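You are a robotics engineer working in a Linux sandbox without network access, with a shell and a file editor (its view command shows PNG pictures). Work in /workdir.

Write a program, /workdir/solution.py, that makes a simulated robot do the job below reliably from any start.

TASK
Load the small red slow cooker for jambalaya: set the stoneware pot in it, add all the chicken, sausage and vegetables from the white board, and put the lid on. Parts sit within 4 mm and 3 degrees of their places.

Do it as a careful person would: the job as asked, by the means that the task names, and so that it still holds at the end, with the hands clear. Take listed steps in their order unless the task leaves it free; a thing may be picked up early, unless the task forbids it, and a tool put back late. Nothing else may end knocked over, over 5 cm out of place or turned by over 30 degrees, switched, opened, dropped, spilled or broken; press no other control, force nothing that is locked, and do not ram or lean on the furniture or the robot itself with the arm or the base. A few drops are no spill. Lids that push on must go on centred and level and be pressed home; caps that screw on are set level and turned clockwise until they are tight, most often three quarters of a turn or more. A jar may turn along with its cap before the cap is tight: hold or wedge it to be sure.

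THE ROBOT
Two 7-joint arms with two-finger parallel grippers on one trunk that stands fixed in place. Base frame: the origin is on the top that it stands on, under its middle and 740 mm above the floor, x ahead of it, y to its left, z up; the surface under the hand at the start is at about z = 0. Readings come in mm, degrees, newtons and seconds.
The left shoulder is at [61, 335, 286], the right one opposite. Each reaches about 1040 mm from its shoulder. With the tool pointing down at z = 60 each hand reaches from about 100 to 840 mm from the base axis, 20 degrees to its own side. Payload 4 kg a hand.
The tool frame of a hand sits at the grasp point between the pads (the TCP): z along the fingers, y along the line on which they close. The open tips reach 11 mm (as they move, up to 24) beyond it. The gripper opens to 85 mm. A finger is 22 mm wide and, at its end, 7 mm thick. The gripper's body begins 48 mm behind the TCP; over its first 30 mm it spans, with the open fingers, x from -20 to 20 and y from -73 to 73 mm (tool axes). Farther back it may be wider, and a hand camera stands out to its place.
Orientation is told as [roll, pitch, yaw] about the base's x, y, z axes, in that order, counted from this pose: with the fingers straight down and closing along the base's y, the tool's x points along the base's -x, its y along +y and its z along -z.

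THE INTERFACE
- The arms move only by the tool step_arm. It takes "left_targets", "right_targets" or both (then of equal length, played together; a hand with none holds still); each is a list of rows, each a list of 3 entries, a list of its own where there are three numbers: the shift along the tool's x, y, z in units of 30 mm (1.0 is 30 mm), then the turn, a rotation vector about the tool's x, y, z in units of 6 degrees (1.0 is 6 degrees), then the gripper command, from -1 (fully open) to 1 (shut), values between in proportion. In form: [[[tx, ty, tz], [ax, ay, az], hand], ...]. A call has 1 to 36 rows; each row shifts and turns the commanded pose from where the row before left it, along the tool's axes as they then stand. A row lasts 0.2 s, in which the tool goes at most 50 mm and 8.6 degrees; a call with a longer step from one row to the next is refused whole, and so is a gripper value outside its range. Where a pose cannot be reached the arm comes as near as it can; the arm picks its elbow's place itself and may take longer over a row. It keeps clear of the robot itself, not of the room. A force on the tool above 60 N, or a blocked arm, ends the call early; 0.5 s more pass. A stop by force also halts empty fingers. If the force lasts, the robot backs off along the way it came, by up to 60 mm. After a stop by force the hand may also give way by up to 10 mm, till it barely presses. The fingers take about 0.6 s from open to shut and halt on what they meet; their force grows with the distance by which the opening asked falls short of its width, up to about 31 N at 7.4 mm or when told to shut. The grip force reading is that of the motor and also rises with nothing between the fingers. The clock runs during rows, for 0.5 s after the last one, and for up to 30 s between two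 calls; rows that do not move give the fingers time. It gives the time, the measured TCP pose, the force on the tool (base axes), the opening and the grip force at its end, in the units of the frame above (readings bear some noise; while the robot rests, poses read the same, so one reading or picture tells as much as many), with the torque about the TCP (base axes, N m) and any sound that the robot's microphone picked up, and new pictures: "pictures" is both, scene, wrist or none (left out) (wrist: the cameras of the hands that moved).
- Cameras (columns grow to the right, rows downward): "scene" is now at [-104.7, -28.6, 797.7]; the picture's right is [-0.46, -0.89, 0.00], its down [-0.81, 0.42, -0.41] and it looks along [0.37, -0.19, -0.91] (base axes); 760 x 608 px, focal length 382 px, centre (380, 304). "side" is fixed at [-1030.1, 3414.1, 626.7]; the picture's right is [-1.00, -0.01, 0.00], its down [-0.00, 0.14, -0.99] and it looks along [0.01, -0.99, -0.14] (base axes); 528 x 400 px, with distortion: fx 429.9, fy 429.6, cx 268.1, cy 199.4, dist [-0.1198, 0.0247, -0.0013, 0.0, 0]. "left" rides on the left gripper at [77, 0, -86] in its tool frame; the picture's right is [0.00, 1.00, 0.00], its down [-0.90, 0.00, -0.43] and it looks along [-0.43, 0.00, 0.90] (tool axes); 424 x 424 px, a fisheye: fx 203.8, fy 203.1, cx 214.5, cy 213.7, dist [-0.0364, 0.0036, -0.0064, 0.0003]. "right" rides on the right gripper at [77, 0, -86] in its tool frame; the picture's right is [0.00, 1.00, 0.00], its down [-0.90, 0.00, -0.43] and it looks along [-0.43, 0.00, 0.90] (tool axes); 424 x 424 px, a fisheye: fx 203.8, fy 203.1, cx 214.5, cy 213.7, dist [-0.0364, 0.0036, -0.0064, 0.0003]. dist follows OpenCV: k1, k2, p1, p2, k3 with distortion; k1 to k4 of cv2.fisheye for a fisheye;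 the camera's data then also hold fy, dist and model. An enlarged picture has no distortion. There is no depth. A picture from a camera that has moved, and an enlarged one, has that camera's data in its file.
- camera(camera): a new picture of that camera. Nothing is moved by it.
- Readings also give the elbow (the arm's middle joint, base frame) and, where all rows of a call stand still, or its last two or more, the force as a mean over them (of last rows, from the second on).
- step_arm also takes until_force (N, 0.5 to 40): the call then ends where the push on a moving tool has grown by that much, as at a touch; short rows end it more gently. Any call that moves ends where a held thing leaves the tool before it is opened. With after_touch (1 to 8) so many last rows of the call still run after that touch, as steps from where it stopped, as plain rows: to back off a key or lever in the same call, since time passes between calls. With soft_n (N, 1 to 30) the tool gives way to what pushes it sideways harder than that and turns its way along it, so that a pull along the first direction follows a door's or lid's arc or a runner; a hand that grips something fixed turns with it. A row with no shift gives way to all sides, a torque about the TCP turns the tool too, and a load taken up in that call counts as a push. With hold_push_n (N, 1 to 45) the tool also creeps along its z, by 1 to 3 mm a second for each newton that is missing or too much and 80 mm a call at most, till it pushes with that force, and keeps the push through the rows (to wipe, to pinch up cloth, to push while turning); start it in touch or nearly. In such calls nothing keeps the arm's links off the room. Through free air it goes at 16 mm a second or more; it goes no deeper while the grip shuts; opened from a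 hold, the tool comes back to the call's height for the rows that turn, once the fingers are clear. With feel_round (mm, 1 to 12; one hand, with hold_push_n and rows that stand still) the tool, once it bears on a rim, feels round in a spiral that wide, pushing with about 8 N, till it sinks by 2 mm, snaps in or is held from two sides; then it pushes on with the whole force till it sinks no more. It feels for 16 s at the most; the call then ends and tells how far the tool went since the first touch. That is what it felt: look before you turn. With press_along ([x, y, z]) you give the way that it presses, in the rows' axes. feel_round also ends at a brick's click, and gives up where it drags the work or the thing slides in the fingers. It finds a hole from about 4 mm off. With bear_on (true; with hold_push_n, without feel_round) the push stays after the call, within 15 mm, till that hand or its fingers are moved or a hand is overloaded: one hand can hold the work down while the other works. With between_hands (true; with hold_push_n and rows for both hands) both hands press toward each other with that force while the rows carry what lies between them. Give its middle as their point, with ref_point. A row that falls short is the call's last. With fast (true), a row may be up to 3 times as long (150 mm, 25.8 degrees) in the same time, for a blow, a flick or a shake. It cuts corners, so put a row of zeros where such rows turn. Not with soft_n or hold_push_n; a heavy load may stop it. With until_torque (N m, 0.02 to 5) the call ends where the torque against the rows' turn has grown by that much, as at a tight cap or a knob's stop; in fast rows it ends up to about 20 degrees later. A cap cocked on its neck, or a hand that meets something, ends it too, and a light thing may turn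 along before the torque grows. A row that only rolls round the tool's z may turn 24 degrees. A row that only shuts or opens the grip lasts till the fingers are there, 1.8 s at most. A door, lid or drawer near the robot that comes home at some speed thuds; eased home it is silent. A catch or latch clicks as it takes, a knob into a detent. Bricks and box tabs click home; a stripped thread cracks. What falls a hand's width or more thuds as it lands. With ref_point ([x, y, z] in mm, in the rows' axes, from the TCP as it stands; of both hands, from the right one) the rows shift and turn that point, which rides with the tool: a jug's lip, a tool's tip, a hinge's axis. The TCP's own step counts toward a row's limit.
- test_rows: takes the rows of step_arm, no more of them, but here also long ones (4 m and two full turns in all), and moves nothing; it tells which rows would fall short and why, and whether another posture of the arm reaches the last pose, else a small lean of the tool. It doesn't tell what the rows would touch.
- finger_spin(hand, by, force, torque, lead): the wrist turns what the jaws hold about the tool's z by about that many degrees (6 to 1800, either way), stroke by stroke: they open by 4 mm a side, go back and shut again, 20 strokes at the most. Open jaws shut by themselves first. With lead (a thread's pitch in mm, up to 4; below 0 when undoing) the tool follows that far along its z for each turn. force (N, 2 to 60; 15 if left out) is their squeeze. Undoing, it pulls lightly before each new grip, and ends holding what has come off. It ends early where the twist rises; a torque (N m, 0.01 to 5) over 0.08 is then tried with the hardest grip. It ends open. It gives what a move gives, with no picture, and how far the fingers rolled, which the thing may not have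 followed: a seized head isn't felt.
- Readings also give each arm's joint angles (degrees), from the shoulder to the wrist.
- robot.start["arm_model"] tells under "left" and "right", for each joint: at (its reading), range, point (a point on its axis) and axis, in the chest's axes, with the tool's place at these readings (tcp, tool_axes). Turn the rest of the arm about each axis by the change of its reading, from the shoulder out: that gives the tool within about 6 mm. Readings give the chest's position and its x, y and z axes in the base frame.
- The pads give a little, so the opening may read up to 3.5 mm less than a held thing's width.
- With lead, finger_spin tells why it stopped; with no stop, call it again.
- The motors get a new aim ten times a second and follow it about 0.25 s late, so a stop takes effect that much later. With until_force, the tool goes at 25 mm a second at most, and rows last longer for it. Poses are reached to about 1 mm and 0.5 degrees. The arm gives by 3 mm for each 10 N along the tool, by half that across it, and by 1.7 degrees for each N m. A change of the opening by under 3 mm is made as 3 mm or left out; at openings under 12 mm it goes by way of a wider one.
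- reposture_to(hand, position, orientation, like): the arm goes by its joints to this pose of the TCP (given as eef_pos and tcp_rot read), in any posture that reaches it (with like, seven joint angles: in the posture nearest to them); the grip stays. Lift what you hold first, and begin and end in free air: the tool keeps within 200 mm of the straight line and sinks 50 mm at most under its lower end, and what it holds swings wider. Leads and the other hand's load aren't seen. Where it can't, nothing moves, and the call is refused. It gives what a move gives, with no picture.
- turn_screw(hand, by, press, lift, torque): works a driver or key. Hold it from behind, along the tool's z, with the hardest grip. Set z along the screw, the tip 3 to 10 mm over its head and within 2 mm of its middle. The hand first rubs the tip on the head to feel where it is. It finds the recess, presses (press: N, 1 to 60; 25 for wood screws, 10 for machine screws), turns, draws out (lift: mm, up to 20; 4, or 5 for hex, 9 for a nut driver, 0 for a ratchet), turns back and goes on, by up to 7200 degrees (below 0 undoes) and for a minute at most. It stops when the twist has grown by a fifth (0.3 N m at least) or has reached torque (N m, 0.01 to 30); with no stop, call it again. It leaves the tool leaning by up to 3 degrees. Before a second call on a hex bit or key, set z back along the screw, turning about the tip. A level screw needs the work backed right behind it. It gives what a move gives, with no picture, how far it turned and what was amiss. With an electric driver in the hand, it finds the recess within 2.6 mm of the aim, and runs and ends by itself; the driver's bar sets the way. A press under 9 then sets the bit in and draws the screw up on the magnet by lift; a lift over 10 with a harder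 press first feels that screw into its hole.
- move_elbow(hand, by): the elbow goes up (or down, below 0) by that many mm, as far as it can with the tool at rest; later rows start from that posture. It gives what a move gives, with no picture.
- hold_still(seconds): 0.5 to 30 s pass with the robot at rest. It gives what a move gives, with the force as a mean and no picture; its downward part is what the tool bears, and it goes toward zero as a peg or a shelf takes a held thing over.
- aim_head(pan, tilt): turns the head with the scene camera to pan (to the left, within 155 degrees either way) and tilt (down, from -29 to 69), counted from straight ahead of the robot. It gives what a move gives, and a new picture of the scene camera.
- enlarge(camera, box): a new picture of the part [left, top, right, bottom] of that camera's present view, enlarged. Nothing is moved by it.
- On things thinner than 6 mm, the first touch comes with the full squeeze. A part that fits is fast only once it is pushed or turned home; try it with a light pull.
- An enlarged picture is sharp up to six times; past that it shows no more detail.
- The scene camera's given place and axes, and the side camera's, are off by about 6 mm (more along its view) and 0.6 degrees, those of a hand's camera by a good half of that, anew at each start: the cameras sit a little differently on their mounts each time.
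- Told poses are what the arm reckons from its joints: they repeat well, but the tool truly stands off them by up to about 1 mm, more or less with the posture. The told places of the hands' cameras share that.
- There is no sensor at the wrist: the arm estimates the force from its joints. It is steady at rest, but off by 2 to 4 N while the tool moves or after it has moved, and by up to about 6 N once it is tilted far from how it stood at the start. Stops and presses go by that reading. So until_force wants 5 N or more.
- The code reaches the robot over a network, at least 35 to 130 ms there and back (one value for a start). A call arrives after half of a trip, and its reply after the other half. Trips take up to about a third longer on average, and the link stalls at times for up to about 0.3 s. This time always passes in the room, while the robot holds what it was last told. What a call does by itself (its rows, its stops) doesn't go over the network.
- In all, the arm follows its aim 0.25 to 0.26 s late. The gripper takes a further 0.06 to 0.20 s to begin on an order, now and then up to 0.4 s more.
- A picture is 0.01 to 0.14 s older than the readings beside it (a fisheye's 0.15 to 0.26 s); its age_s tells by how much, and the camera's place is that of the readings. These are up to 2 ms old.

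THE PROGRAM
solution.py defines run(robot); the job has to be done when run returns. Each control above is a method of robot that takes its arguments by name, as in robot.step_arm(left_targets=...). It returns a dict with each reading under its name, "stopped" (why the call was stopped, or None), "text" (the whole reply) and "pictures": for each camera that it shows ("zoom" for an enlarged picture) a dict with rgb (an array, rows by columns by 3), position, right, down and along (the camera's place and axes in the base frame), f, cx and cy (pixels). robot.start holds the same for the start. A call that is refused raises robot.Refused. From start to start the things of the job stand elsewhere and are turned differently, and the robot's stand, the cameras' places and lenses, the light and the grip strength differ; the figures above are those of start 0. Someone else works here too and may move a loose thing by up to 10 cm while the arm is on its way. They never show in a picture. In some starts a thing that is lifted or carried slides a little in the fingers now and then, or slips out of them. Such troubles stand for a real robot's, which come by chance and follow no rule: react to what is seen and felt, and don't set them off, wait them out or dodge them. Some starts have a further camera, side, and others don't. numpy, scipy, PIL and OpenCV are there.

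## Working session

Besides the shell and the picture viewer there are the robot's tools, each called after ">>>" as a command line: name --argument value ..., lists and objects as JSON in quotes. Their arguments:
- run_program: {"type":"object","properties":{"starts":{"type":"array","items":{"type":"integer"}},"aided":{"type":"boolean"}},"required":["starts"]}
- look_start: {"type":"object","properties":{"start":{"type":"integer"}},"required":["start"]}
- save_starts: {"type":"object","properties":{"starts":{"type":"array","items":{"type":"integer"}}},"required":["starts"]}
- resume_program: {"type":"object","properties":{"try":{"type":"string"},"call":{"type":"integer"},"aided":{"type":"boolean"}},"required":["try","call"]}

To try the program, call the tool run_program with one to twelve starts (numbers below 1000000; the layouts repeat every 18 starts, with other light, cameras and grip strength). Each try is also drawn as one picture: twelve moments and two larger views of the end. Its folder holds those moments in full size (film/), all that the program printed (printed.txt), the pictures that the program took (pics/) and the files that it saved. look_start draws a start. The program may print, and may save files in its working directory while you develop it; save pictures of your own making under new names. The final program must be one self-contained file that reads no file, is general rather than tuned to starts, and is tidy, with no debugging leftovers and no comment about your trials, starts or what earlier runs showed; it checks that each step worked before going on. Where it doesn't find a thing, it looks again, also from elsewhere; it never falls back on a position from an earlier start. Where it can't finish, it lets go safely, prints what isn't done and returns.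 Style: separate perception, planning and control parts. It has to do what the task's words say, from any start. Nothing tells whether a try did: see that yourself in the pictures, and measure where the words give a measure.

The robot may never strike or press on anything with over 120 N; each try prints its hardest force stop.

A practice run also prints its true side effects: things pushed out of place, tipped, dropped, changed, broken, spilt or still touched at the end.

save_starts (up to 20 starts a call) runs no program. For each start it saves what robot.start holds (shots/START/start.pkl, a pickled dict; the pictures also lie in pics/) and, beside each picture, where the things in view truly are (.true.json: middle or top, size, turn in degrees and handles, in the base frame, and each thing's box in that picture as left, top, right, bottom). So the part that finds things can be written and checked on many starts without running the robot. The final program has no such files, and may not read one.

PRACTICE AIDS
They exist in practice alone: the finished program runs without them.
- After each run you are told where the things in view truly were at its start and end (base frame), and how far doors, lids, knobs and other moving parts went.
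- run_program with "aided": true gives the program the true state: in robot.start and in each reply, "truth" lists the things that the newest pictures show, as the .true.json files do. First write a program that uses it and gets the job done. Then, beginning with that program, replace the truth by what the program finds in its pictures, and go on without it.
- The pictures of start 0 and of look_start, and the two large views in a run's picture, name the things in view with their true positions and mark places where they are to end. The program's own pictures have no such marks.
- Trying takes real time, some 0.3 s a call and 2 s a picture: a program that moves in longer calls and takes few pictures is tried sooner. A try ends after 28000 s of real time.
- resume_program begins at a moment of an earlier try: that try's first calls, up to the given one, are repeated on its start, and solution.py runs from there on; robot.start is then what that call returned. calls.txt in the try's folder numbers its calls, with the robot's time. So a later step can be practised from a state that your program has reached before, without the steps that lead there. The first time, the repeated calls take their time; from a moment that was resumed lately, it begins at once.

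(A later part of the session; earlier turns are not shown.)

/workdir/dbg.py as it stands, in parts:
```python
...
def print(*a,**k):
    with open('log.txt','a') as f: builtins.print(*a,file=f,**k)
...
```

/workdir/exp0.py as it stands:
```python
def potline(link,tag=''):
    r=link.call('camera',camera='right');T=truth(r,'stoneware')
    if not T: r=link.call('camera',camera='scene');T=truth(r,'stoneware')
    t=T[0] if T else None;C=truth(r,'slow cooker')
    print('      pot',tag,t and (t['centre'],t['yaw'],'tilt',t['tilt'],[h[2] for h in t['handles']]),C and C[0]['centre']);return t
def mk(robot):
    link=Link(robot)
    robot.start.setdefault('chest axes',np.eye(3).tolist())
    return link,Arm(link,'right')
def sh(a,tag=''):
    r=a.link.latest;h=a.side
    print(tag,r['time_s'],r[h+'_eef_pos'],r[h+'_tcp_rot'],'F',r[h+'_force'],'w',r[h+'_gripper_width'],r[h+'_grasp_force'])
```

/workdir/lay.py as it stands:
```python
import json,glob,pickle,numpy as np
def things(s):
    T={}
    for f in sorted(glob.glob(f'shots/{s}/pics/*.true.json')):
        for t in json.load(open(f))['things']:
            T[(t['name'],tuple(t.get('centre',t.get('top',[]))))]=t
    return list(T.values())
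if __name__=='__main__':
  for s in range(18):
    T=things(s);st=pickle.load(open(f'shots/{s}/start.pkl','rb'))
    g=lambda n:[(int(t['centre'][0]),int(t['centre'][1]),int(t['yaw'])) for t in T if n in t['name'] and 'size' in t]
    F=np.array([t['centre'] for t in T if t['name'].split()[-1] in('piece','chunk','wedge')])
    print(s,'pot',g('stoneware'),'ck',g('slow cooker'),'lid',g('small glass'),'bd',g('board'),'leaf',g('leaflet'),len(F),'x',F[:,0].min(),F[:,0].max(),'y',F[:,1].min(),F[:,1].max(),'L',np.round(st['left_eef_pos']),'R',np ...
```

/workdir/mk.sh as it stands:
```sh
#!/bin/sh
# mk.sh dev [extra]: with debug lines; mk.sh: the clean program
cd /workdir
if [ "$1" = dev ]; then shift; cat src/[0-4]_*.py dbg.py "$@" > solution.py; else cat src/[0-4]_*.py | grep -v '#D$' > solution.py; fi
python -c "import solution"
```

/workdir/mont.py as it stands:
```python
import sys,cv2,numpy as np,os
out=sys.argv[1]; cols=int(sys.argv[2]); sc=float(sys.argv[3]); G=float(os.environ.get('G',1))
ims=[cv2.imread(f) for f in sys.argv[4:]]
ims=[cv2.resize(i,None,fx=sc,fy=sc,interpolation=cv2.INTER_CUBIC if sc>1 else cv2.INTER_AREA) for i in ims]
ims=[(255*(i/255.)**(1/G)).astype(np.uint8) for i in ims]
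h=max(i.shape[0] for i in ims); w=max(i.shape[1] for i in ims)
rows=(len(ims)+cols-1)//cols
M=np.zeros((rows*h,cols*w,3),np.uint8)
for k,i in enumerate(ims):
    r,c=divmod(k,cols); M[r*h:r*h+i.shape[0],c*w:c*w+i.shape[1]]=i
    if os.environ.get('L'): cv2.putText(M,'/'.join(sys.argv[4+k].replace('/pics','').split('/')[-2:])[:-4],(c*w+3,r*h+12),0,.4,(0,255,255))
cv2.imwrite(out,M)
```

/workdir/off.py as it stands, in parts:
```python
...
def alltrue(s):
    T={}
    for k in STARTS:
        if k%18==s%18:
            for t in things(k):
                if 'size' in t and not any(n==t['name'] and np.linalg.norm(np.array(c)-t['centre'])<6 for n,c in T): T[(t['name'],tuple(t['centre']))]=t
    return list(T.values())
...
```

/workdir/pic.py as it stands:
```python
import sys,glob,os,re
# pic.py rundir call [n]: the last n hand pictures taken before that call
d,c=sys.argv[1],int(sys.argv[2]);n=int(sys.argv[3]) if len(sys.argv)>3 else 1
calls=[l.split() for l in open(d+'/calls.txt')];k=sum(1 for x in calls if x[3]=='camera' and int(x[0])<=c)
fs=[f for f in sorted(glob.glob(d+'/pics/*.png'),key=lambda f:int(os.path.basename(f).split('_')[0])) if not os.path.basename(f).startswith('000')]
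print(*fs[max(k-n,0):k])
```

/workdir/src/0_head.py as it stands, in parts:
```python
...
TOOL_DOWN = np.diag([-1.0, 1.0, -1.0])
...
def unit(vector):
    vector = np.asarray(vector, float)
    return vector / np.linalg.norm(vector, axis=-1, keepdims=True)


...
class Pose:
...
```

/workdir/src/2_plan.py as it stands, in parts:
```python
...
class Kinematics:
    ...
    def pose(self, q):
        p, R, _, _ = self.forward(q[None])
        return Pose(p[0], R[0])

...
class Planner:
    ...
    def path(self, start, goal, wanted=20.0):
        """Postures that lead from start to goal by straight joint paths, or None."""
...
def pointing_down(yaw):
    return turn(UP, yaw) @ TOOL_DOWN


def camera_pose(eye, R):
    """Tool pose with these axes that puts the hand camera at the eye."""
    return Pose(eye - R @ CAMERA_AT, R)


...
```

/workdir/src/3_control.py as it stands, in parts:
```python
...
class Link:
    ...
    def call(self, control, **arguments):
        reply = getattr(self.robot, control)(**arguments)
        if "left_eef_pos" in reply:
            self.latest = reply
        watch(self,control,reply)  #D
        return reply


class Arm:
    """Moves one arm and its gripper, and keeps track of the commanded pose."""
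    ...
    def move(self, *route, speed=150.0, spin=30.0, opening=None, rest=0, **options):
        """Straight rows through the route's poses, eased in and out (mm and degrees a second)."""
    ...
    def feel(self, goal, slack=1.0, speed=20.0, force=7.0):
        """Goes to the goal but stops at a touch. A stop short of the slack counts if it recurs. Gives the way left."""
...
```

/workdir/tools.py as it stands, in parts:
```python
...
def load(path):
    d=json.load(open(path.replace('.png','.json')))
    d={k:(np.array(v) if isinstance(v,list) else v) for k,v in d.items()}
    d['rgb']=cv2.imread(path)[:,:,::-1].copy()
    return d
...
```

```bash
cd /workdir && grep -n -A14 "piece celery \[23" runs/015_start16/log.txt | cut -c1-200 | head -70; ls runs/015_start16 runs/015_start16/pics | head -20; ls runs/015_start16/pics | wc -l
```

```text
117:piece celery [232.9  78.   15. ] right tries 0 t 382.4
118-    [pic call 234 ['right'] ]
119-  grasp [234.3  77.7  15. ] slant 1 score 8.3 width 35 tcp [234.1  77.7  34.4] lean 0
120-  piece [234.3  77.7  15. ] None TRUE celery piece err [ 0.3 -0.3] z [8.0, 26.0] yaw -2.0 tilt 0
121-    [pic call 238 ['right'] ]
122-  feel 13.8 stopped in row 8 (right hand): the force on the tool changed by as muc [-0.4  1.6  0.9]
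123-  feel 13.7 stopped in row 3 (right hand): the force on the tool changed by as muc [-0.3  0.4 -0.3]
124-FAILED piece the fingers don't get down beside the piece
125:piece celery [234.3  77.7  15. ] right tries 1 t 399.8
126-    [pic call 245 ['right'] ]
127-  grasp [234.1  77.9  15. ] slant 1 score 7.2 width 35 tcp [234.3  77.9  34.4] lean 0
128-  piece [234.1  77.9  15. ] None TRUE celery piece err [ 0.1 -0.1] z [8.0, 26.0] yaw -2.0 tilt 0
129-    [pic call 249 ['right'] ]
130-  feel 13.7 stopped in row 7 (right hand): the force on the tool changed by as muc [-0.8  1.4  0. ]
131-  feel 13.6 stopped in row 3 (right hand): the force on the tool changed by as muc [0.6 0.1 0.3]
132-FAILED piece the fingers don't get down beside the piece
133:piece celery [234.1  77.9  15. ] right tries 2 t 419.2
134-    [pic call 256 ['right'] ]
135-  grasp [233.5  77.4  15. ] slant 1 score 10.4 width 34 tcp [233.4  77.4  34.4] lean 0
136-  piece [233.5  77.4  15. ] None TRUE celery piece err [-0.5 -0.6] z [8.0, 26.0] yaw -2.0 tilt 0
137-  feel 13.2 stopped in row 8 (right hand): the force on the tool changed by as muc [ 0.3 -1.6  0.8]
138-  feel 13.2 stopped in row 3 (right hand): the force on the tool changed by as muc [ 0.6 -0.6  1.3]
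139-FAILED piece the fingers don't get down beside the piece
140:piece celery [233.5  77.4  15. ] right tries 3 t 436.6
141-    [pic call 265 ['right'] ]
142-  grasp [233.3  77.9  15. ] slant 0 score 8.0 width 34 tcp [232.9  77.9  34.4] lean 0
143-  piece [233.3  77.9  15. ] None TRUE celery piece err [-0.7 -0.1] z [8.0, 26.0] yaw -2.0 tilt 0
144-  feel 13.4 stopped in row 7 (right hand): the force on the tool changed by as muc [ 0.  -0.1  0.3]
145-  feel 13.4 stopped in row 3 (right hand): the force on the tool changed by as muc [-0.1 -0.8 -0.3]
146-FAILED piece the fingers don't get down beside the piece
147-    [pic call 276 ['left'] ]
148-    [pic call 279 ['left'] ]
149-  calib 2 [0.99, -1.94, -0.62, 0.17, 0.09, 0.04, 235.97, -100.12] [0.28, 0.26]
150:piece celery [233.3  77.9  15. ] left tries 4 t 471.8
151-    [pic call 282 ['left'] ]
152-  grasp [233.1  77.9  15. ] slant 0 score 9.0 width 35 tcp [233.2  77.9  34.4] lean 0
153-  piece [233.1  77.9  15. ] None TRUE celery piece err [-0.9 -0.1] z [8.0, 26.0] yaw -2.0 tilt 0
154-  feel 13.6 stopped in row 7 (left hand): the force on the tool changed by as much [-0.3 -1.   2.7]
155-  feel 13.4 stopped in row 3 (left hand): the force on the tool changed by as much [ 1.2 -0.8  1.6]
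156-FAILED piece the fingers don't get down beside the piece
157:piece celery [233.1  77.9  15. ] left tries 5 t 487.5
158-    [pic call 298 ['left'] ]
159-  begin path 0 score 1.7 None l 513.3 [258.6, 110.2, 113.3] [0.3, 24.0, 52.3] err [1.2 0.4] F [0.6, -0.1, 1.4] M [0.11, 0.16, 0.25] w 50.3 q [ 21  22  -2 131 -37  40 135]
160-  grasp [234.1  78.9  15. ] slant 1 score 1.7 width 39 tcp [237.3  83.1  36.8] lean 24
161-  piece [234.1  78.9  15. ] None TRUE celery piece err [0.1 0.9] z [8.0, 26.0] yaw -2.0 tilt 0
162-  feel 0.0 None [ 0.3 -2.2  1.1]
163-   pinch 41.0 41.3 0.9
164-    ! 306 step_arm stopped in row 3 (left hand): the held thing left the tool; the commanded pose is now the measured one
165-   pinch 38.0 39.4 2.4
166-   pinch 36.5 38.2 6.9
167-    [pic call 312 ['left'] ]
168-  stands (0.19, array([-3.5,  0.4, 92.5]), 106.6)
169-  feel 0.0 None [-0.4 -2.2  2.9]
170-  drop [ 12.5 -21.7  69.6] score 17.7 contents 270 w 38.2 7.2
171-piece celery [221.4 285.7  15. ] right tries 0 t 540.9
runs/015_start16:
calls.txt
film
film.png
log.txt
pics
printed.txt
solution.py

runs/015_start16/pics:
000_left.json
000_left.png
000_right.json
000_right.png
000_scene.json
000_scene.png
000_side.json
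000_side.png
009_left.json
009_left.png
148
```

```bash
cd /workdir && cat off.py t3.py; head -5 runs/015_start16/calls.txt
```

```text
import numpy as np,cv2,os,pickle,json,glob,time
exec(''.join(l for n in('0_head','1_perception','2_plan','3_control','4_task') for l in open(f'/workdir/src/{n}.py') if os.environ.get('D') and 'print' in l or not l.rstrip().endswith('#D')))
from lay import things
np.set_printoptions(precision=1,suppress=True,linewidth=200)
STARTS=sorted(int(s) for s in os.listdir('/workdir/shots'))
def start(s): return pickle.load(open(f'/workdir/shots/{s}/start.pkl','rb'))
def alltrue(s):
    T={}
    for k in STARTS:
        if k%18==s%18:
            for t in things(k):
                if 'size' in t and not any(n==t['name'] and np.linalg.norm(np.array(c)-t['centre'])<6 for n,c in T): T[(t['name'],tuple(t['centre']))]=t
    return list(T.values())
def tr(T,n): return [t for t in T if n in t['name']]
def paint(c):
    l=np.nan_to_num(c,nan=-5)+[4.5,0,-.33]
    return np.clip(np.exp(l@np.linalg.inv(COLOUR_AXES).T),0,255).astype(np.uint8)[::-1,::-1,::-1].copy()
def loadpic(f):
    d=json.load(open(f.replace('.png','.json')));d['rgb']=cv2.imread(f)[:,:,::-1].copy();return d
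def loadrun(d):
    s=int(d.split('start')[-1]);cams={h:Camera() for h in SIDES};out=[]
    fs=[f for f in sorted(glob.glob(d+'/pics/*.png'),key=lambda f:int(os.path.basename(f).split('_')[0])) if f.endswith(('left.png','right.png'))]
    m=json.load(open(d+'/meta.json'));tags=['start']*2+m['tags']
    for f,t in zip(fs,tags):
        h='left' if 'left' in f else 'right';v=View(loadpic(f),cams[h]);v.tag=t;v.side=h;v.file=f;out.append(v)
    return s,out,m['things']
RUNS=[d for d in sorted(glob.glob('/workdir/runs/01[123]_*')) if os.path.exists(d+'/meta.json')]
def food(T): return [t for t in T if t['name'].split()[-1] in('piece','chunk','wedge')]
class FakeRobot:
    Refused=RuntimeError
    def __init__(s,st): s.start=st
def truescene(s,walls,seated=True):
    T=alltrue(s);k=tr(T,'slow cooker')[0];kc=at_height(k['centre'],0)+8*heading(k['yaw']-90);p=tr(T,'stoneware')[0];sc=Scene(walls)
    sc.cooker=Vessel(kc,k['yaw']);sc.pot=Vessel(kc+POT_SEAT*UP,k['yaw']) if seated else Vessel(at_height(p['centre'],0),p['yaw'])
    sc.lid=Vessel(at_height(tr(T,'small glass')[0]['centre'],0))
    for l in tr(T,'leaflet'):
        m=at_height(l['centre'],0)-90*heading(l['yaw']+90);h=210*heading(l['yaw']+180);sc.leaflets.append((m-h,m+h))
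    return sc,food(T)
from off import *
sc,F=truescene(8,(750,-750));st=start(8);K={h:Kinematics(st,h) for h in SIDES}
kl=K['left'];ql=kl.postures([Pose(at_height(kl.shoulder+290*heading(90),330),pointing_down(270))])[0][2]
body=[kl.column()]+[p[0] for p in kl.balls(ql[None],50)]
P=Planner(K['right'],Obstacles(sc,body),28)
poses=[[Pose(at_height(sc.pot.centre,SAFE_HEIGHT+30),pointing_down(y))] for y in range(0,360,30)]
for q in ([117,28,44,128,-8,53,-142],[118,26,44,122,-13,48,-127]):
    q=np.array(q,float);here=P.kin.pose(q)
    print('room now',P.room(q[None]))
    for dz in (10,20,40,60,80): print(dz,*P.follow(q[None],[[here.shifted(dz*UP)]]))
    t=time.time();pl=P.choose(q,poses,np.zeros(12),wanted=30);print(pl and (pl.score,pl.path),time.time()-t)
    g,_=P.kin.postures([p[0] for p in poses]);g=g[np.argsort(np.abs(g-q).max(1))][:5];print(g)
    for a in g: t=time.time();print(P.path(q,a),time.time()-t)
1 1.3 s step_arm
2 4.3 s reposture_to
3 7.3 s reposture_to
4 10.2 s reposture_to
5 12.4 s reposture_to
```

```bash
cd /workdir && f=$(python pic.py runs/015_start16 245 1); g=$(python pic.py runs/015_start16 249 1); echo $f $g; G=1.3 python mont.py v/a.png 2 1.6 $f $g; python - <<'E'
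from off import *
for t in alltrue(16):
    c=np.array(t['centre'])
    if np.hypot(c[0]-234,c[1]-78)<130: print(t['name'],t['centre'],t['size'],t['yaw'],t['foot_top_z'])
E
```

```text
runs/015_start16/pics/283_right.png runs/015_start16/pics/288_right.png
chicken piece [121.0, 135.0, 12.0] [34.0, 29.0, 24.0] 172.0 [0.0, 25.0]
celery piece [234.0, 78.0, 17.0] [32.0, 30.0, 18.0] -2.0 [8.0, 26.0]
sausage piece [283.0, 96.0, 20.0] [28.0, 28.0, 24.0] -81.0 [8.0, 32.0]
```

View /workdir/v/a.png

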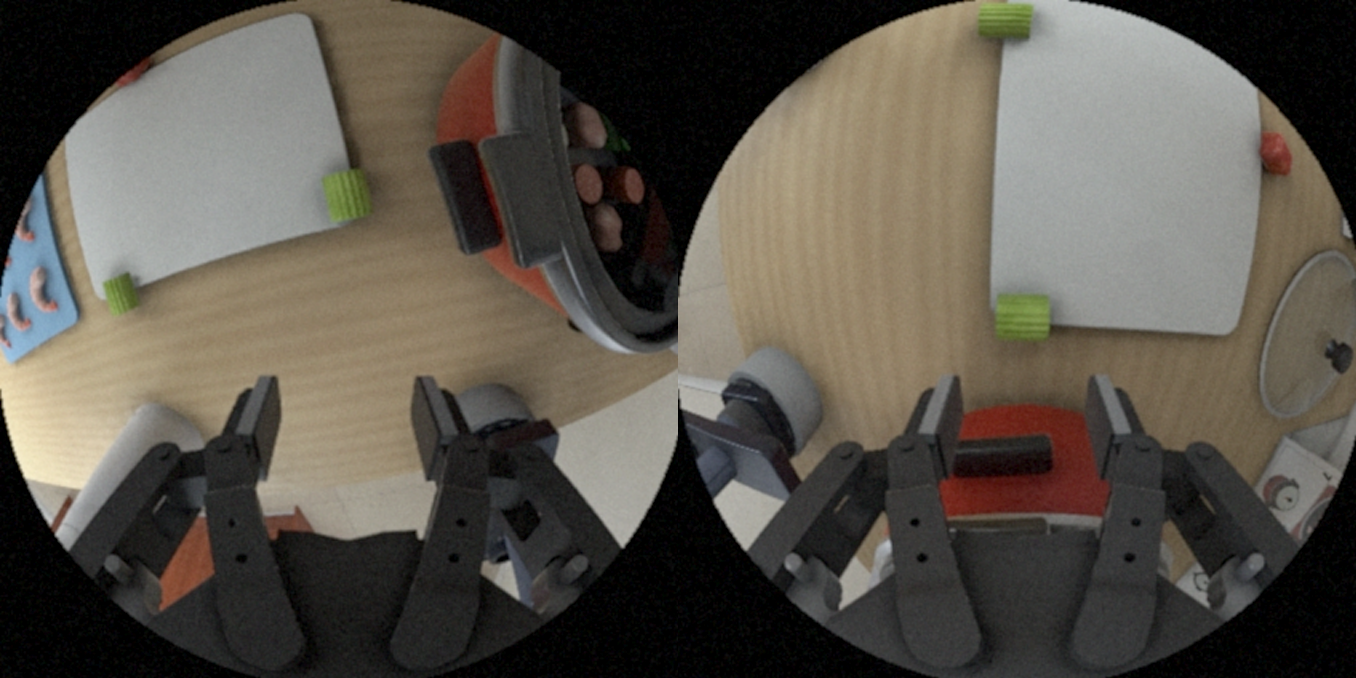

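```bash
cd /workdir && sed -n 232,246p runs/015_start16/calls.txt; cat > exp.py <<'E'
def run(robot):
    link,a=mk(robot)
    sh(a,'now')
    print(a.pose.R, a.q)
    link.call('camera',camera='right')
    r=link.call('aim_head',pan=15,tilt=66)
    r=link.call('enlarge',camera='scene',box=[230,180,530,420])
    try:
        r=link.call('camera',camera='side')
        r=link.call('enlarge',camera='side',box=[80,180,200,290])
    except Exception as e: print(e)
E
./mk.sh dev exp0.py exp.py
```

```text
232 385.5 s step_arm
233 386.5 s hold_still
234 386.6 s camera
235 387.8 s step_arm
236 392.3 s step_arm
237 393.4 s hold_still
238 393.4 s camera
239 394.8 s step_arm
240 397.0 s step_arm
241 398.1 s step_arm
242 399.8 s step_arm
243 404.7 s step_arm
244 405.7 s hold_still
245 405.8 s camera
246 406.8 s step_arm
```

>>> resume_program --try "015_start16" --call 241 --aided true

```text
start 16: the program crashed; ended at 398 s after 2 calls; force stops 0; side effects: jam pot is still touched; picture: runs/021_start16/film.png
truly, at the start (base frame, mm): small red slow cooker middle [228.0, -102.0, 59.0], turned 97.0 degrees; black stoneware pot middle [343.0, -413.0, 48.0], turned 168.0 degrees; chicken piece middle [254.0, 338.0, 16.0], turned -53.0 degrees; chicken piece middle [121.0, 135.0, 12.0], turned 172.0 degrees; tomato chunk middle [421.0, 216.0, 15.0], turned -27.0 degrees; tomato chunk middle [483.0, 310.0, 10.0], turned -156.0 degrees; celery piece middle [223.0, 284.0, 17.0], turned 175.0 degrees; celery piece middle [234.0, 78.0, 17.0], turned -2.0 degrees; bell pepper piece middle [446.0, -210.0, 9.0], turned -12.0 degrees; onion wedge middle [474.0, 236.0, 10.0], turned -77.0 degrees; sausage piece middle [89.0, 217.0, 12.0], turned 66.0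 degrees; sausage piece middle [283.0, 96.0, 20.0], turned -81.0 degrees; sausage piece middle [307.0, 330.0, 16.0], turned 56.0 degrees; small glass lid middle [542.0, 59.0, 26.0], turned -82.0 degrees; small cooker dial middle [356.0, -87.0, 49.0], turned to 0.0 degrees (shut 0.0, open 180.0); cooked shrimp middle [359.0, 409.0, 16.0], turned -10.0 degrees
truly, at the end (base frame, mm): small red slow cooker middle [228.0, -102.0, 59.0], turned 97.0 degrees; black stoneware pot middle [236.0, -100.0, 84.0], turned 98.0 degrees; chicken piece middle [266.0, -100.0, 54.0], turned -1.0 degrees; chicken piece middle [189.0, -100.0, 54.0], turned -174.0 degrees; tomato chunk middle [421.0, 216.0, 15.0], turned -27.0 degrees; tomato chunk middle [483.0, 310.0, 10.0], turned -156.0 degrees; celery piece middle [223.0, 284.0, 17.0], turned 175.0 degrees; celery piece middle [234.0, 78.0, 17.0], turned -2.0 degrees; bell pepper piece middle [266.0, -132.0, 54.0], turned 2.0 degrees; onion wedge middle [256.0, -54.0, 52.0], turned -101.0 degrees; sausage piece middle [222.0, -134.0, 54.0], turned 22.0 degrees; sausage piece middle [222.0, -79.0, 54.0], turned -106.0 degrees; sausage piece middle [267.0, -156.0, 54.0], turned 86.0 degrees; small glass lid middle [542.0, 59.0, 26.0], turned -82.0 degrees; white cutting board middle [313.0, 193.0, 4.0], turned -93.0 degrees; small cooker dial middle [356.0, -87.0, 49.0], turned to 0.0 degrees (shut 0.0, open 180.0)
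truly, parts that move: small cooker dial turns from 0 (shut) to 180 (open) degrees: 0 at the start, 0 to 0 on the way, 0 at the end
Traceback (most recent call last):
  File "solution.py", line 1748, in run
    r=link.call('aim_head',pan=15,tilt=66)
  File "solution.py", line 1071, in call
    reply = getattr(self.robot, control)(**arguments)
Refused: no such method
```

```bash
cd /workdir && cat runs/021_start16/log.txt; ls runs/021_start16/film runs/021_start16/pics
```

```text
now 398.1 [233.7, 78.0, 47.8] [-0.3, 0.1, -90.1] F [-0.3, 0.4, -0.3] w 53.4 0.1
[[ 0.  1. -0.]
 [ 1. -0.  0.]
 [ 0. -0. -1.]] [ 67.4  38.6   1.3 106.3  -1.9  35.2  25. ]
runs/021_start16/film:
00_0s.png
01_27s.png
02_46s.png
03_70s.png
04_89s.png
05_123s.png
06_147s.png
07_186s.png
08_220s.png
09_277s.png
10_327s.png
11_398s.png

runs/021_start16/pics:
281_right.json
281_right.png
```

View /workdir/runs/021_start16/film.png

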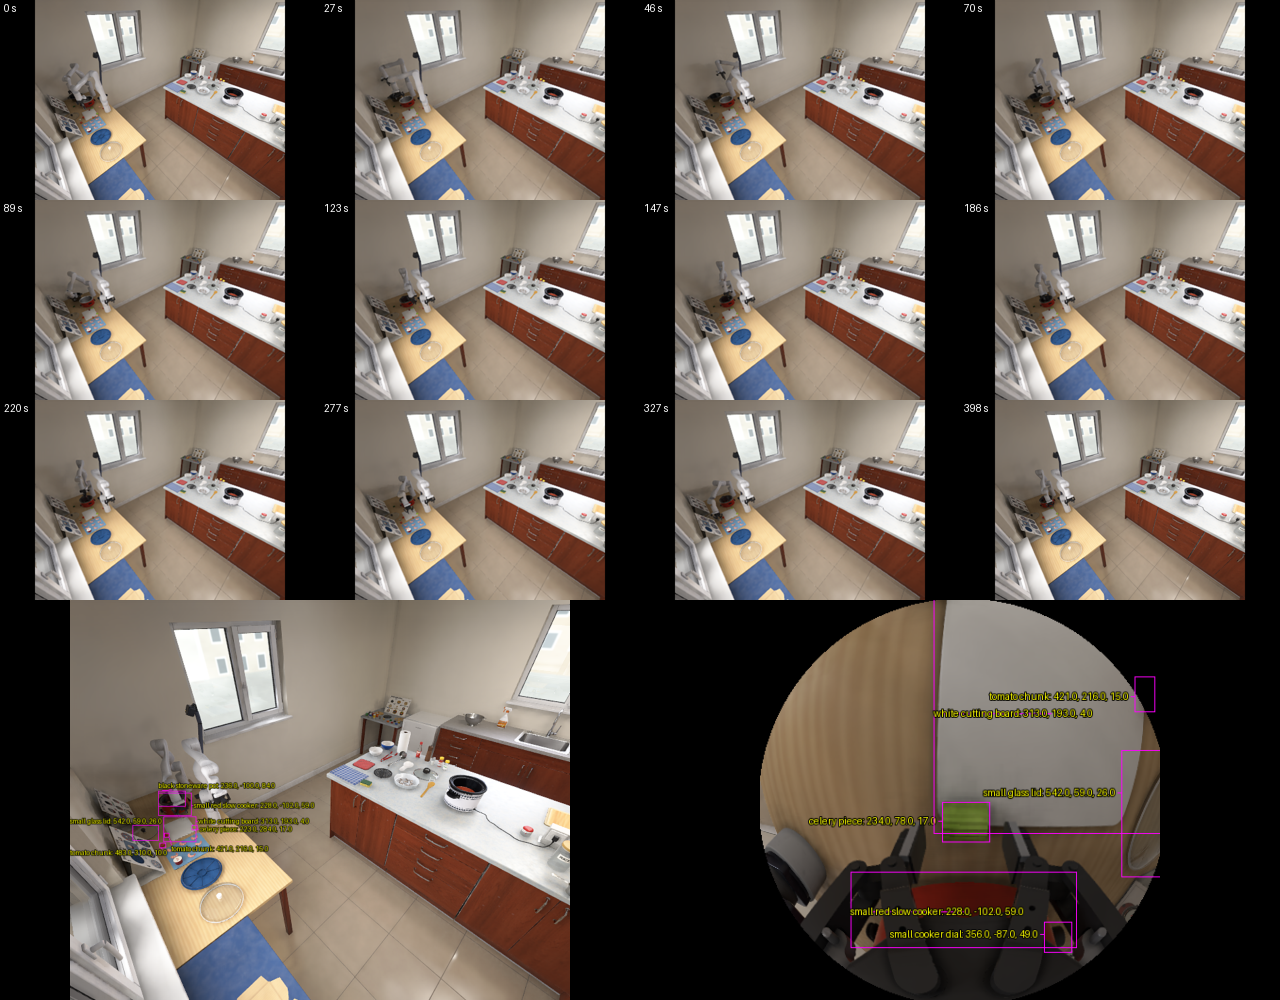

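```bash
cd /workdir && cat > exp.py <<'E'
def run(robot):
    link,a=mk(robot)
    a.opening=53
    R=a.pose.R
    for y in (72,75,78,81,84,88,93):
        a.move(Pose(np.array([233.7,a.aim.p[1],75]),R),Pose(np.array([233.7,y,75]),R),speed=80)
        a.feel(Pose(np.array([233.7,y,32]),R),speed=25,force=6)
        sh(a,f'y {y}')
    a.move(Pose(np.array([233.7,a.aim.p[1],250]),R),Pose(np.array([400,-50,300]),pointing_down(0)))
    l=Arm(link,'left')
    x,z=np.array([0,.43,-.9]),np.array([0,-.9,-.43]);x,z=unit(x),unit(z)
    P=camera_pose(np.array([400,190,390.]),np.stack([x,np.cross(z,x),z],1))
    ang=Rotation.from_matrix(P.R@TOOL_DOWN).as_euler('xyz',degrees=True)
    link.call('reposture_to',hand='left',position=P.p.tolist(),orientation=ang.tolist())
    link.call('hold_still',seconds=0.5)
    link.call('camera',camera='left')
    link.call('enlarge',camera='left',box=[112,112,312,312])
E
./mk.sh dev exp0.py exp.py
```

```text
(no output)
```

>>> resume_program --try "015_start16" --call 241 --aided true

```text
start 16: the program ran to its end; ended at 440 s after 23 calls; force stops 0; side effects: none; picture: runs/022_start16/film.png
truly, at the start (base frame, mm): small red slow cooker middle [228.0, -102.0, 59.0], turned 97.0 degrees; black stoneware pot middle [343.0, -413.0, 48.0], turned 168.0 degrees; chicken piece middle [254.0, 338.0, 16.0], turned -53.0 degrees; chicken piece middle [121.0, 135.0, 12.0], turned 172.0 degrees; tomato chunk middle [421.0, 216.0, 15.0], turned -27.0 degrees; tomato chunk middle [483.0, 310.0, 10.0], turned -156.0 degrees; celery piece middle [223.0, 284.0, 17.0], turned 175.0 degrees; celery piece middle [234.0, 78.0, 17.0], turned -2.0 degrees; bell pepper piece middle [446.0, -210.0, 9.0], turned -12.0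 degrees; onion wedge middle [474.0, 236.0, 10.0], turned -77.0 degrees; sausage piece middle [89.0, 217.0, 12.0], turned 66.0 degrees; sausage piece middle [283.0, 96.0, 20.0], turned -81.0 degrees; sausage piece middle [307.0, 330.0, 16.0], turned 56.0 degrees; small glass lid middle [542.0, 59.0, 26.0], turned -82.0 degrees; small cooker dial middle [356.0, -87.0, 49.0], turned to 0.0 degrees (shut 0.0, open 180.0); cooked shrimp middle [359.0, 409.0, 16.0], turned -10.0 degrees
truly, at the end (base frame, mm): small red slow cooker middle [228.0, -102.0, 59.0], turned 97.0 degrees; black stoneware pot middle [236.0, -100.0, 84.0], turned 98.0 degrees; chicken piece middle [266.0, -100.0, 54.0], turned -1.0 degrees; chicken piece middle [189.0, -100.0, 54.0], turned -174.0 degrees; tomato chunk middle [421.0, 216.0, 15.0], turned -27.0 degrees; tomato chunk middle [483.0, 310.0, 10.0], turned -156.0 degrees; celery piece middle [223.0, 284.0, 17.0], turned 175.0 degrees; celery piece middle [234.0, 78.0, 17.0], turned -2.0 degrees; bell pepper piece middle [266.0, -132.0, 54.0], turned 2.0 degrees; onion wedge middle [256.0, -54.0, 52.0], turned -101.0 degrees; sausage piece middle [222.0, -134.0, 54.0], turned 21.0 degrees; sausage piece middle [222.0, -79.0, 54.0], turned -107.0 degrees; sausage piece middle [267.0, -156.0, 54.0], turned 86.0 degrees; small glass lid middle [542.0, 59.0, 26.0], turned -82.0 degrees; small cooker dial middle [356.0, -87.0, 49.0], turned to 0.0 degrees (shut 0.0, open 180.0); jambalaya leaflet middle [644.0, -277.0, 133.0], turned -90.0 degrees
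truly, parts that move: small cooker dial turns from 0 (shut) to 180 (open) degrees: 0 at the start, 0 to 0 on the way, 0 at the end
```

```bash
cd /workdir && grep -v feel runs/022_start16/log.txt | cut -c1-150; ls runs/022_start16/pics; G=1.5 python mont.py v/a.png 2 1.3 runs/022_start16/pics/*.png
```

```text
y 72 402.9 [233.8, 72.4, 47.9] [-0.3, 0.1, -90.1] F [-0.6, 0.5, 0.1] w 53.4 0.0
y 75 407.5 [233.4, 74.8, 48.0] [-0.2, 0.1, -90.1] F [0.9, 1.7, 0.6] w 53.4 0.1
y 78 412.2 [234.1, 78.3, 47.9] [-0.2, 0.1, -90.1] F [0.8, -0.1, 1.2] w 53.4 0.1
y 81 417.0 [232.9, 81.2, 47.8] [-0.2, 0.1, -90.1] F [0.5, 0.5, 0.6] w 53.4 0.2
y 84 420.9 [232.8, 83.4, 31.5] [-0.6, 0.0, -90.1] F [0.7, 0.2, 0.5] w 53.0 0.1
y 88 425.1 [233.0, 87.3, 31.3] [-0.6, 0.0, -90.1] F [0.9, 0.0, -0.6] w 53.0 0.1
y 93 429.2 [232.7, 92.5, 30.9] [-0.6, 0.0, -90.1] F [0.4, -0.6, -0.3] w 53.0 0.0
    ! 23 enlarge 1.70 times; it has an f, cx and cy of its own
304_left.json
304_left.png
305_zoom.json
305_zoom.png
```

View /workdir/v/a.png

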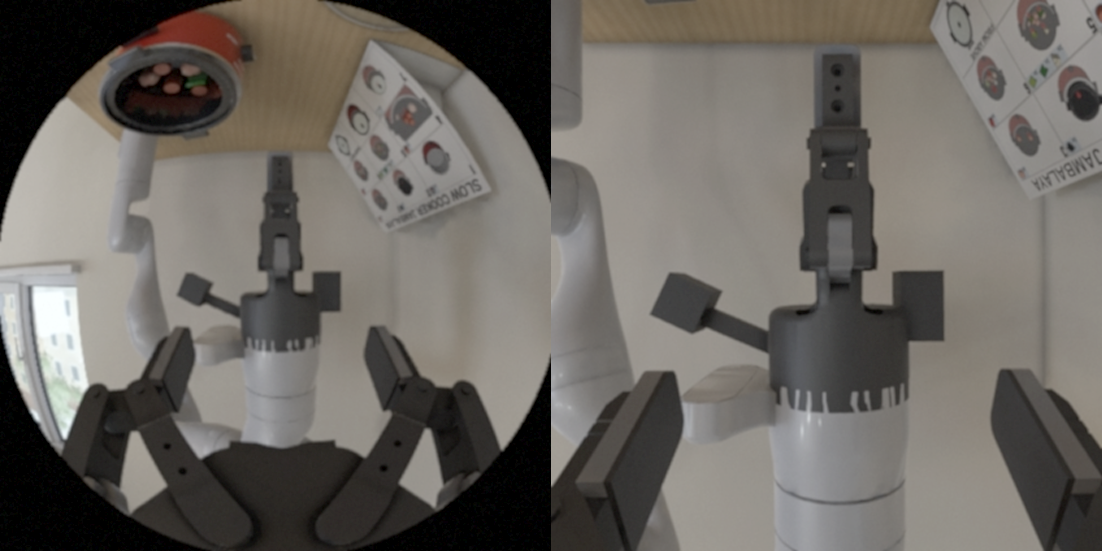

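```bash
cd /workdir && cat > exp.py <<'E'
def run(robot):
    link,a=mk(robot)
    a.opening=53
    a.move(Pose(a.aim.p,pointing_down(90)),Pose(a.aim.p,pointing_down(90)))
    link.call('hold_still',seconds=0.5)
    link.call('enlarge',camera='left',box=[112,112,312,312])
    a.move(Pose(a.aim.p,pointing_down(0)),Pose(a.aim.p,pointing_down(-90)))
    link.call('hold_still',seconds=0.5)
    link.call('enlarge',camera='left',box=[112,112,312,312])
E
./mk.sh dev exp0.py exp.py; tail -3 runs/022_start16/calls.txt
```

```text
262 440.0 s hold_still
263 440.1 s camera
264 440.1 s enlarge
```

>>> resume_program --try "022_start16" --call 262

```text
start 16: the program ran to its end; ended at 453 s after 6 calls; force stops 0; side effects: none; picture: runs/023_start16/film.png
truly, at the start (base frame, mm): small red slow cooker middle [228.0, -102.0, 59.0], turned 97.0 degrees; black stoneware pot middle [343.0, -413.0, 48.0], turned 168.0 degrees; chicken piece middle [254.0, 338.0, 16.0], turned -53.0 degrees; chicken piece middle [121.0, 135.0, 12.0], turned 172.0 degrees; tomato chunk middle [421.0, 216.0, 15.0], turned -27.0 degrees; tomato chunk middle [483.0, 310.0, 10.0], turned -156.0 degrees; celery piece middle [223.0, 284.0, 17.0], turned 175.0 degrees; celery piece middle [234.0, 78.0, 17.0], turned -2.0 degrees; bell pepper piece middle [446.0, -210.0, 9.0], turned -12.0 degrees; onion wedge middle [474.0, 236.0, 10.0], turned -77.0 degrees; sausage piece middle [89.0, 217.0, 12.0], turned 66.0 degrees; sausage piece middle [283.0, 96.0, 20.0], turned -81.0 degrees; sausage piece middle [307.0, 330.0, 16.0], turned 56.0 degrees; small glass lid middle [542.0, 59.0, 26.0], turned -82.0 degrees; small cooker dial middle [356.0, -87.0, 49.0], turned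 to 0.0 degrees (shut 0.0, open 180.0); cooked shrimp middle [359.0, 409.0, 16.0], turned -10.0 degrees
truly, at the end (base frame, mm): small red slow cooker middle [228.0, -102.0, 59.0], turned 97.0 degrees; black stoneware pot middle [236.0, -100.0, 84.0], turned 98.0 degrees; chicken piece middle [266.0, -100.0, 54.0], turned -1.0 degrees; chicken piece middle [189.0, -100.0, 54.0], turned -174.0 degrees; tomato chunk middle [421.0, 216.0, 15.0], turned -27.0 degrees; tomato chunk middle [483.0, 310.0, 10.0], turned -156.0 degrees; celery piece middle [223.0, 284.0, 17.0], turned 175.0 degrees; celery piece middle [234.0, 78.0, 17.0], turned -2.0 degrees; bell pepper piece middle [266.0, -132.0, 54.0], turned 2.0 degrees; onion wedge middle [256.0, -54.0, 52.0], turned -101.0 degrees; sausage piece middle [222.0, -134.0, 54.0], turned 21.0 degrees; sausage piece middle [222.0, -79.0, 54.0], turned -107.0 degrees; sausage piece middle [267.0, -156.0, 54.0], turned 86.0 degrees; small glass lid middle [542.0, 59.0, 26.0], turned -82.0 degrees; small cooker dial middle [356.0, -87.0, 49.0], turned to 0.0 degrees (shut 0.0, open 180.0); jambalaya leaflet middle [644.0, -277.0, 133.0], turned -90.0 degrees
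truly, parts that move: small cooker dial turns from 0 (shut) to 180 (open) degrees: 0 at the start, 0 to 0 on the way, 0 at the end
```

```bash
cd /workdir && G=1.5 python mont.py v/a.png 2 1.3 runs/023_start16/pics/*.png; cat runs/023_start16/pics/*zoom.json | tr -d ' \n' | cut -c1-700
```

```text
{"position":[399.8,190.6,389.6],"right":[1.0,0.002,-0.0007],"down":[0.0007,-0.0004,1.0],"along":[0.002,-1.0,-0.0004],"f":347.4,"cx":218.5,"cy":216.4,"age_s":0.217}{"position":[399.7,190.6,389.6],"right":[1.0,0.0019,-0.0006],"down":[0.0006,-0.0004,1.0],"along":[0.0019,-1.0,-0.0004],"f":347.4,"cx":218.5,"cy":216.4,"age_s":0.232}
```

View /workdir/v/a.png

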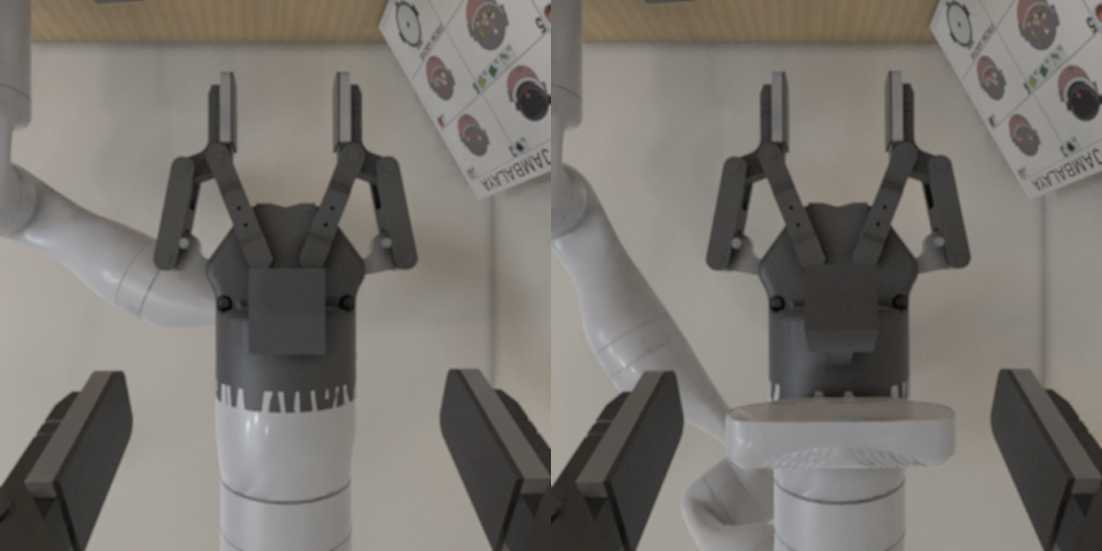

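```bash
cd /workdir && python - <<'E'
import glob,numpy as np
for d in sorted(glob.glob('runs/020_*'))[:8]:
    out=[];cur=[];kind=''
    for l in open(d+'/log.txt'):
        w=l.split()
        if l.startswith('piece'): kind=w[1][:4]
        if w and w[0]=='pinch': cur.append(f'{float(w[2])-float(w[1]):.1f}/{w[3]}')
        elif cur and not l.startswith('    !'): out.append(kind+':'+'>'.join(cur[-2:]));cur=[]
    print(d[-2:],' '.join(out)[:330])
E
```

```text
t0 chic:1.0/1.1>2.1/3.7 chic:0.8/2.2>1.9/5.8 chic:0.9/1.6>2.0/3.8 saus:1.2/2.6 saus:0.9/2.8 saus:1.2/1.5>2.2/6.4 onio:1.3/3.6 pepp:1.2/1.9>1.9/5.8 cele:1.1/3.8 cele:1.5/4.1 toma:0.9/3.3 toma:0.5/2.1>1.6/4.3
t1 chic:0.3/1.8>1.2/3.8 chic:0.6/3.0 saus:0.6/0.8>1.1/3.8 saus:1.0/1.4>1.5/8.8 saus:1.0/2.2>1.5/8.6 onio:1.1/3.2 pepp:0.6/3.7
t2 chic:1.1/2.5>1.7/8.4 chic:0.5/0.5>1.4/5.6 saus:0.9/1.0>1.5/6.3 saus:0.7/0.8>1.9/4.8 saus:0.0/1.0>1.2/3.4 onio:0.6/0.8>2.1/4.9 pepp:1.0/2.4>1.9/6.9 cele:0.7/1.0>1.3/5.5 cele:0.0/0.9>0.6/3.5 toma:0.7/0.6>1.6/5.0 toma:0.8/1.6>2.0/5.5
t3 chic:0.7/0.6>1.6/4.3
t4 chic:0.4/1.3>1.4/5.0 chic:0.8/1.6>1.8/5.0 saus:0.0/1.0>1.3/4.3 saus:1.3/2.0>2.4/7.6 saus:0.7/2.2>1.8/5.9 onio:1.4/4.1 pepp:0.8/3.0 cele:0.7/2.9 cele:0.2/1.6>1.2/4.1 cele:0.6/2.4>1.6/4.0 toma:0.8/1.6>1.9/4.8 toma:0.4/0.6>1.1/3.1
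t6 chic:0.2/0.7>1.7/3.3 chic:0.5/0.5>1.4/3.1 chic:1.6/1.9>2.1/4.7 saus:1.1/2.7 saus:1.4/2.4>2.6/6.0 saus:2.4/5.3 onio:1.0/2.0>2.5/5.0 pepp:0.3/1.0>1.5/4.0 pepp:1.5/2.8 cele:0.9/3.1 cele:0.6/0.7>1.8/2.6 toma:1.0/1.6>1.8/5.7 toma:1.4/2.5>2.6/5.2
t7 chic:1.0/2.3>2.1/4.0 chic:0.7/2.9 saus:0.9/2.4>1.9/4.0 saus:0.9/1.1>2.1/5.6 onio:1.0/29.6 pepp:1.6/2.8 cele:1.1/2.4>2.4/4.4 cele:1.1/2.1>1.6/4.5 toma:0.8/1.8>1.8/3.5 toma:0.9/0.9>2.1/4.3 toma:0.3/1.4>1.3/4.2
t8 chic:0.6/2.5>1.7/4.7 chic:0.8/1.7>1.6/7.3 chic:0.9/2.3>2.0/5.7 saus:0.9/2.7 saus:0.8/3.4 saus:1.2/3.4 onio:0.6/0.6>2.1/5.0 onio:1.7/4.8 onio:0.4/1.6>1.5/5.4 onio:1.2/2.6 onio:2.0/5.7 onio:1.1/0.9>2.6/9.8 pepp:0.8/1.4>1.1/3.4 pepp:0.3/1.1>1.4/4.5 pepp:0.6/2.6 pepp:0.5/2.7 pepp:0.5/0.8>1.6/3.0 pepp:0.2/1.3>1.3/4.7 cele:0.2/0.5>1.2
```

```bash
cd /workdir && python - <<'E'
import glob,re,collections
S=collections.defaultdict(list)
for d in sorted(glob.glob('runs/020_*'))+sorted(glob.glob('runs/015_*')):
    prev=''
    for l in open(d+'/log.txt'):
        if l.startswith('  stands'):
            m=re.findall(r'-?\d+\.\d*',l)
            k='pot' if prev.startswith('pot plan') else 'cooker' if prev.startswith('pot over') else 'lid' if 'lid' in prev else 'hover'
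            S[k].append((float(m[0]),round((float(m[1])**2+float(m[2])**2)**.5,1),float(m[-1])) if m else None)
        if 'pic call' not in l: prev=l
for k,v in S.items(): print(k,len(v),sorted(v,key=lambda t:t[0] if t else -1)[:16])
E
sed -n 1,30p runs/020_start6/log.txt | cut -c1-170
```

```text
pot 14 [(0.11, 2.1, 106.1), (0.18, 3.3, 109.7), (0.21, 4.1, 110.2), (0.21, 1.3, 109.7), (0.22, 3.3, 111.5), (0.26, 3.4, 110.6), (0.26, 4.5, 109.3), (0.28, 4.2, 109.9), (0.29, 2.8, 110.0), (0.31, 1.8, 110.9), (0.33, 1.3, 110.2), (0.33, 0.7, 107.8), (0.38, 3.3, 109.5), (0.38, 1.1, 109.2)]
cooker 12 [(0.28, 1.3, 114.1), (0.29, 1.2, 114.1), (0.31, 1.7, 114.0), (0.34, 0.4, 114.0), (0.34, 0.4, 114.1), (0.35, 0.2, 113.6), (0.36, 0.8, 113.9), (0.36, 0.9, 113.8), (0.36, 0.8, 114.2), (0.38, 1.3, 114.5), (0.38, 0.2, 114.1), (0.51, 0.5, 113.9)]
hover 107 [(0.19, 4.5, 106.9), (0.19, 3.5, 106.6), (0.21, 2.6, 107.7), (0.22, 4.3, 106.9), (0.23, 2.8, 107.8), (0.23, 2.6, 107.0), (0.26, 3.3, 107.9), (0.26, 4.4, 107.0), (0.27, 3.6, 107.7), (0.29, 3.0, 107.7), (0.29, 3.9, 107.7), (0.29, 4.5, 107.3), (0.31, 1.9, 107.6), (0.31, 1.2, 108.2), (0.31, 3.1, 108.1), (0.31, 3.6, 107.4)]
lid 9 [(0.69, 1.6, 97.6), (0.69, 0.7, 97.3), (0.7, 1.5, 97.4), (0.7, 0.6, 97.3), (0.71, 1.0, 97.2), (0.71, 1.4, 97.3), (0.71, 1.2, 97.2), (0.72, 0.9, 97.1), (0.72, 0.7, 97.1)]
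SURVEY t 56.3 (690.0, -705.0) leaf [array([495.,  25., 495., 445.]), array([ 475., -659.,  505., -241.])] ('cooker', array([ 294.4, -235.6,   -0. ])) ('pot', array([ 261.
    11 celery(94,190) celery(229,-47) chicken(414,163) chicken(160,109) onion(98,19) pepper(446,100) sausage(3,116) sausage(237,2) sausage(88,-142) tomato(292,-71) tomato
  calib 4 [3.8, 0.65, 2.85, -0.12, 0.29, 0.14, 298.69, -240.29] [0.34, 0.37, 0.5, 0.33]
  yaw 90.0 [-0.1  0.1]
  cooker [ 298.7 -240.3   -0. ] 90.0 TRUE small red slow cooker err [ 0.7 -0.3] z [0.0, 118.0] yaw -90.0 tilt 0 yawerr 0.0
  pot circle (0.86, array([ 263.9, -521.1,   92.5]), 108.2)
  yaw 12.0 [-0.4 -0.6]
  pot [ 263.9 -521.1    0. ] 11.5 TRUE black stoneware pot err [ 0.9 -1.1] z [0.0, 96.0] yaw 11.0 tilt 0 yawerr 0.5
pot plan 12.4 aside -30
  stands (0.11, array([-1.6,  1.3, 92.5]), 106.1)
  feel 26.7 stopped in row 15 (right hand): the force on the tool changed by as mu [-1.2 -1.2  2.1]
  feel 26.4 stopped in row 3 (right hand): the force on the tool changed by as muc [-0.6 -0.3  0.7]
FAILED put_in the pot's rim is not gripped
SURVEY t 145.2 (695.0, -700.0) leaf [array([495.,  25., 495., 445.]), array([ 480., -659.,  510., -241.])] ('cooker', array([ 298.7, -240.3,   -0. ])) ('pot', array([ 344
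    11 celery(228,-56) celery(98,190) chicken(165,106) chicken(419,164) onion(100,17) pepper(446,97) sausage(8,113) sausage(240,2) sausage(94,-147) tomato(300,-81) tomato
  calib 4 [3.42, 0.9, 2.84, -0.12, 0.38, 0.11, 298.36, -240.44] [0.3, 0.31, 0.31, 0.29]
  yaw 90.0 [-0.1  0.2]
  cooker [ 298.4 -240.4   -0. ] 90.1 TRUE small red slow cooker err [ 0.4 -0.4] z [0.0, 118.0] yaw -90.0 tilt 0 yawerr 0.1
  pot circle (0.82, array([ 343.8, -527.6,   92.5]), 108.2)
  yaw 12.0 [-0.3 -0.2]
  pot [ 343.8 -527.6   -0. ] 11.7 TRUE black stoneware pot err [-0.2 -0.6] z [0.0, 96.0] yaw 12.0 tilt 0 yawerr -0.3
pot plan 12.0 aside -30
  stands (0.29, array([-2. , -1.9, 92.5]), 110.0)
  feel 0.0 None [-1.5 -0.6  1.6]
pot grip 20.9 r 189.0 [426.2, -555.1, 62.8] [-23.3, -0.1, -108.4] err [1.3 1.7] F [0.7, -0.9, 1.3] M [-0.36, -1.0, 0.13] w 18.9 q [-24  49   8  84  -1  70 103]
   carry 18.9 [-2.2  0.  -9.5]
   carry 18.9 [-1.5  0.  -9. ]
   carry 18.9 [-1.  -0.8 -8.6]
   carry 18.9 [-0.7 -1.6 -9.2]
   carry 18.9 [-1.1 -1.6 -8.5]
```

```bash
cd /workdir && ls runs/020_start6/pics/*.png | sed -n '16,24p'; python - <<'E'
from off import *
fs=[f for f in sorted(glob.glob('runs/020_start6/pics/*right.png'),key=lambda f:int(os.path.basename(f).split('_')[0]))][:18]
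for f in fs:
    d=json.load(open(f.replace('.png','.json')));print(os.path.basename(f),d['position'])
E
```

```text
runs/020_start6/pics/052_right.png
runs/020_start6/pics/056_right.png
runs/020_start6/pics/060_right.png
runs/020_start6/pics/063_right.png
runs/020_start6/pics/069_right.png
runs/020_start6/pics/087_left.png
runs/020_start6/pics/090_left.png
runs/020_start6/pics/094_left.png
runs/020_start6/pics/097_left.png
000_right.png [313.4, -243.3, 462.3]
028_right.png [169.3, -130.3, 470.2]
031_right.png [419.3, -130.0, 469.5]
035_right.png [418.9, -360.4, 471.3]
038_right.png [169.7, -359.5, 470.6]
042_right.png [169.3, -525.5, 470.7]
045_right.png [419.9, -524.7, 470.9]
049_right.png [293.8, -236.0, 342.2]
052_right.png [303.0, -127.7, 402.4]
056_right.png [301.4, -345.1, 401.6]
060_right.png [301.0, -234.2, 342.8]
063_right.png [260.5, -515.0, 341.9]
069_right.png [439.0, -498.7, 223.2]
105_right.png [125.4, -240.3, 470.2]
108_right.png [375.6, -239.9, 469.9]
112_right.png [376.1, -470.5, 470.4]
115_right.png [125.3, -469.8, 470.1]
119_right.png [298.2, -240.2, 343.1]
```

```bash
cd /workdir && ls runs/020_start6/pics/1[2-5]*right.png | head -8; G=1.4 python mont.py v/a.png 2 1.2 runs/020_start6/pics/069_right.png $(ls runs/020_start6/pics/1[2-5]*right.png | sed -n 5p)
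```

```text
runs/020_start6/pics/122_right.png
runs/020_start6/pics/125_right.png
runs/020_start6/pics/133_right.png
runs/020_start6/pics/136_right.png
runs/020_start6/pics/141_right.png
runs/020_start6/pics/153_right.png
```

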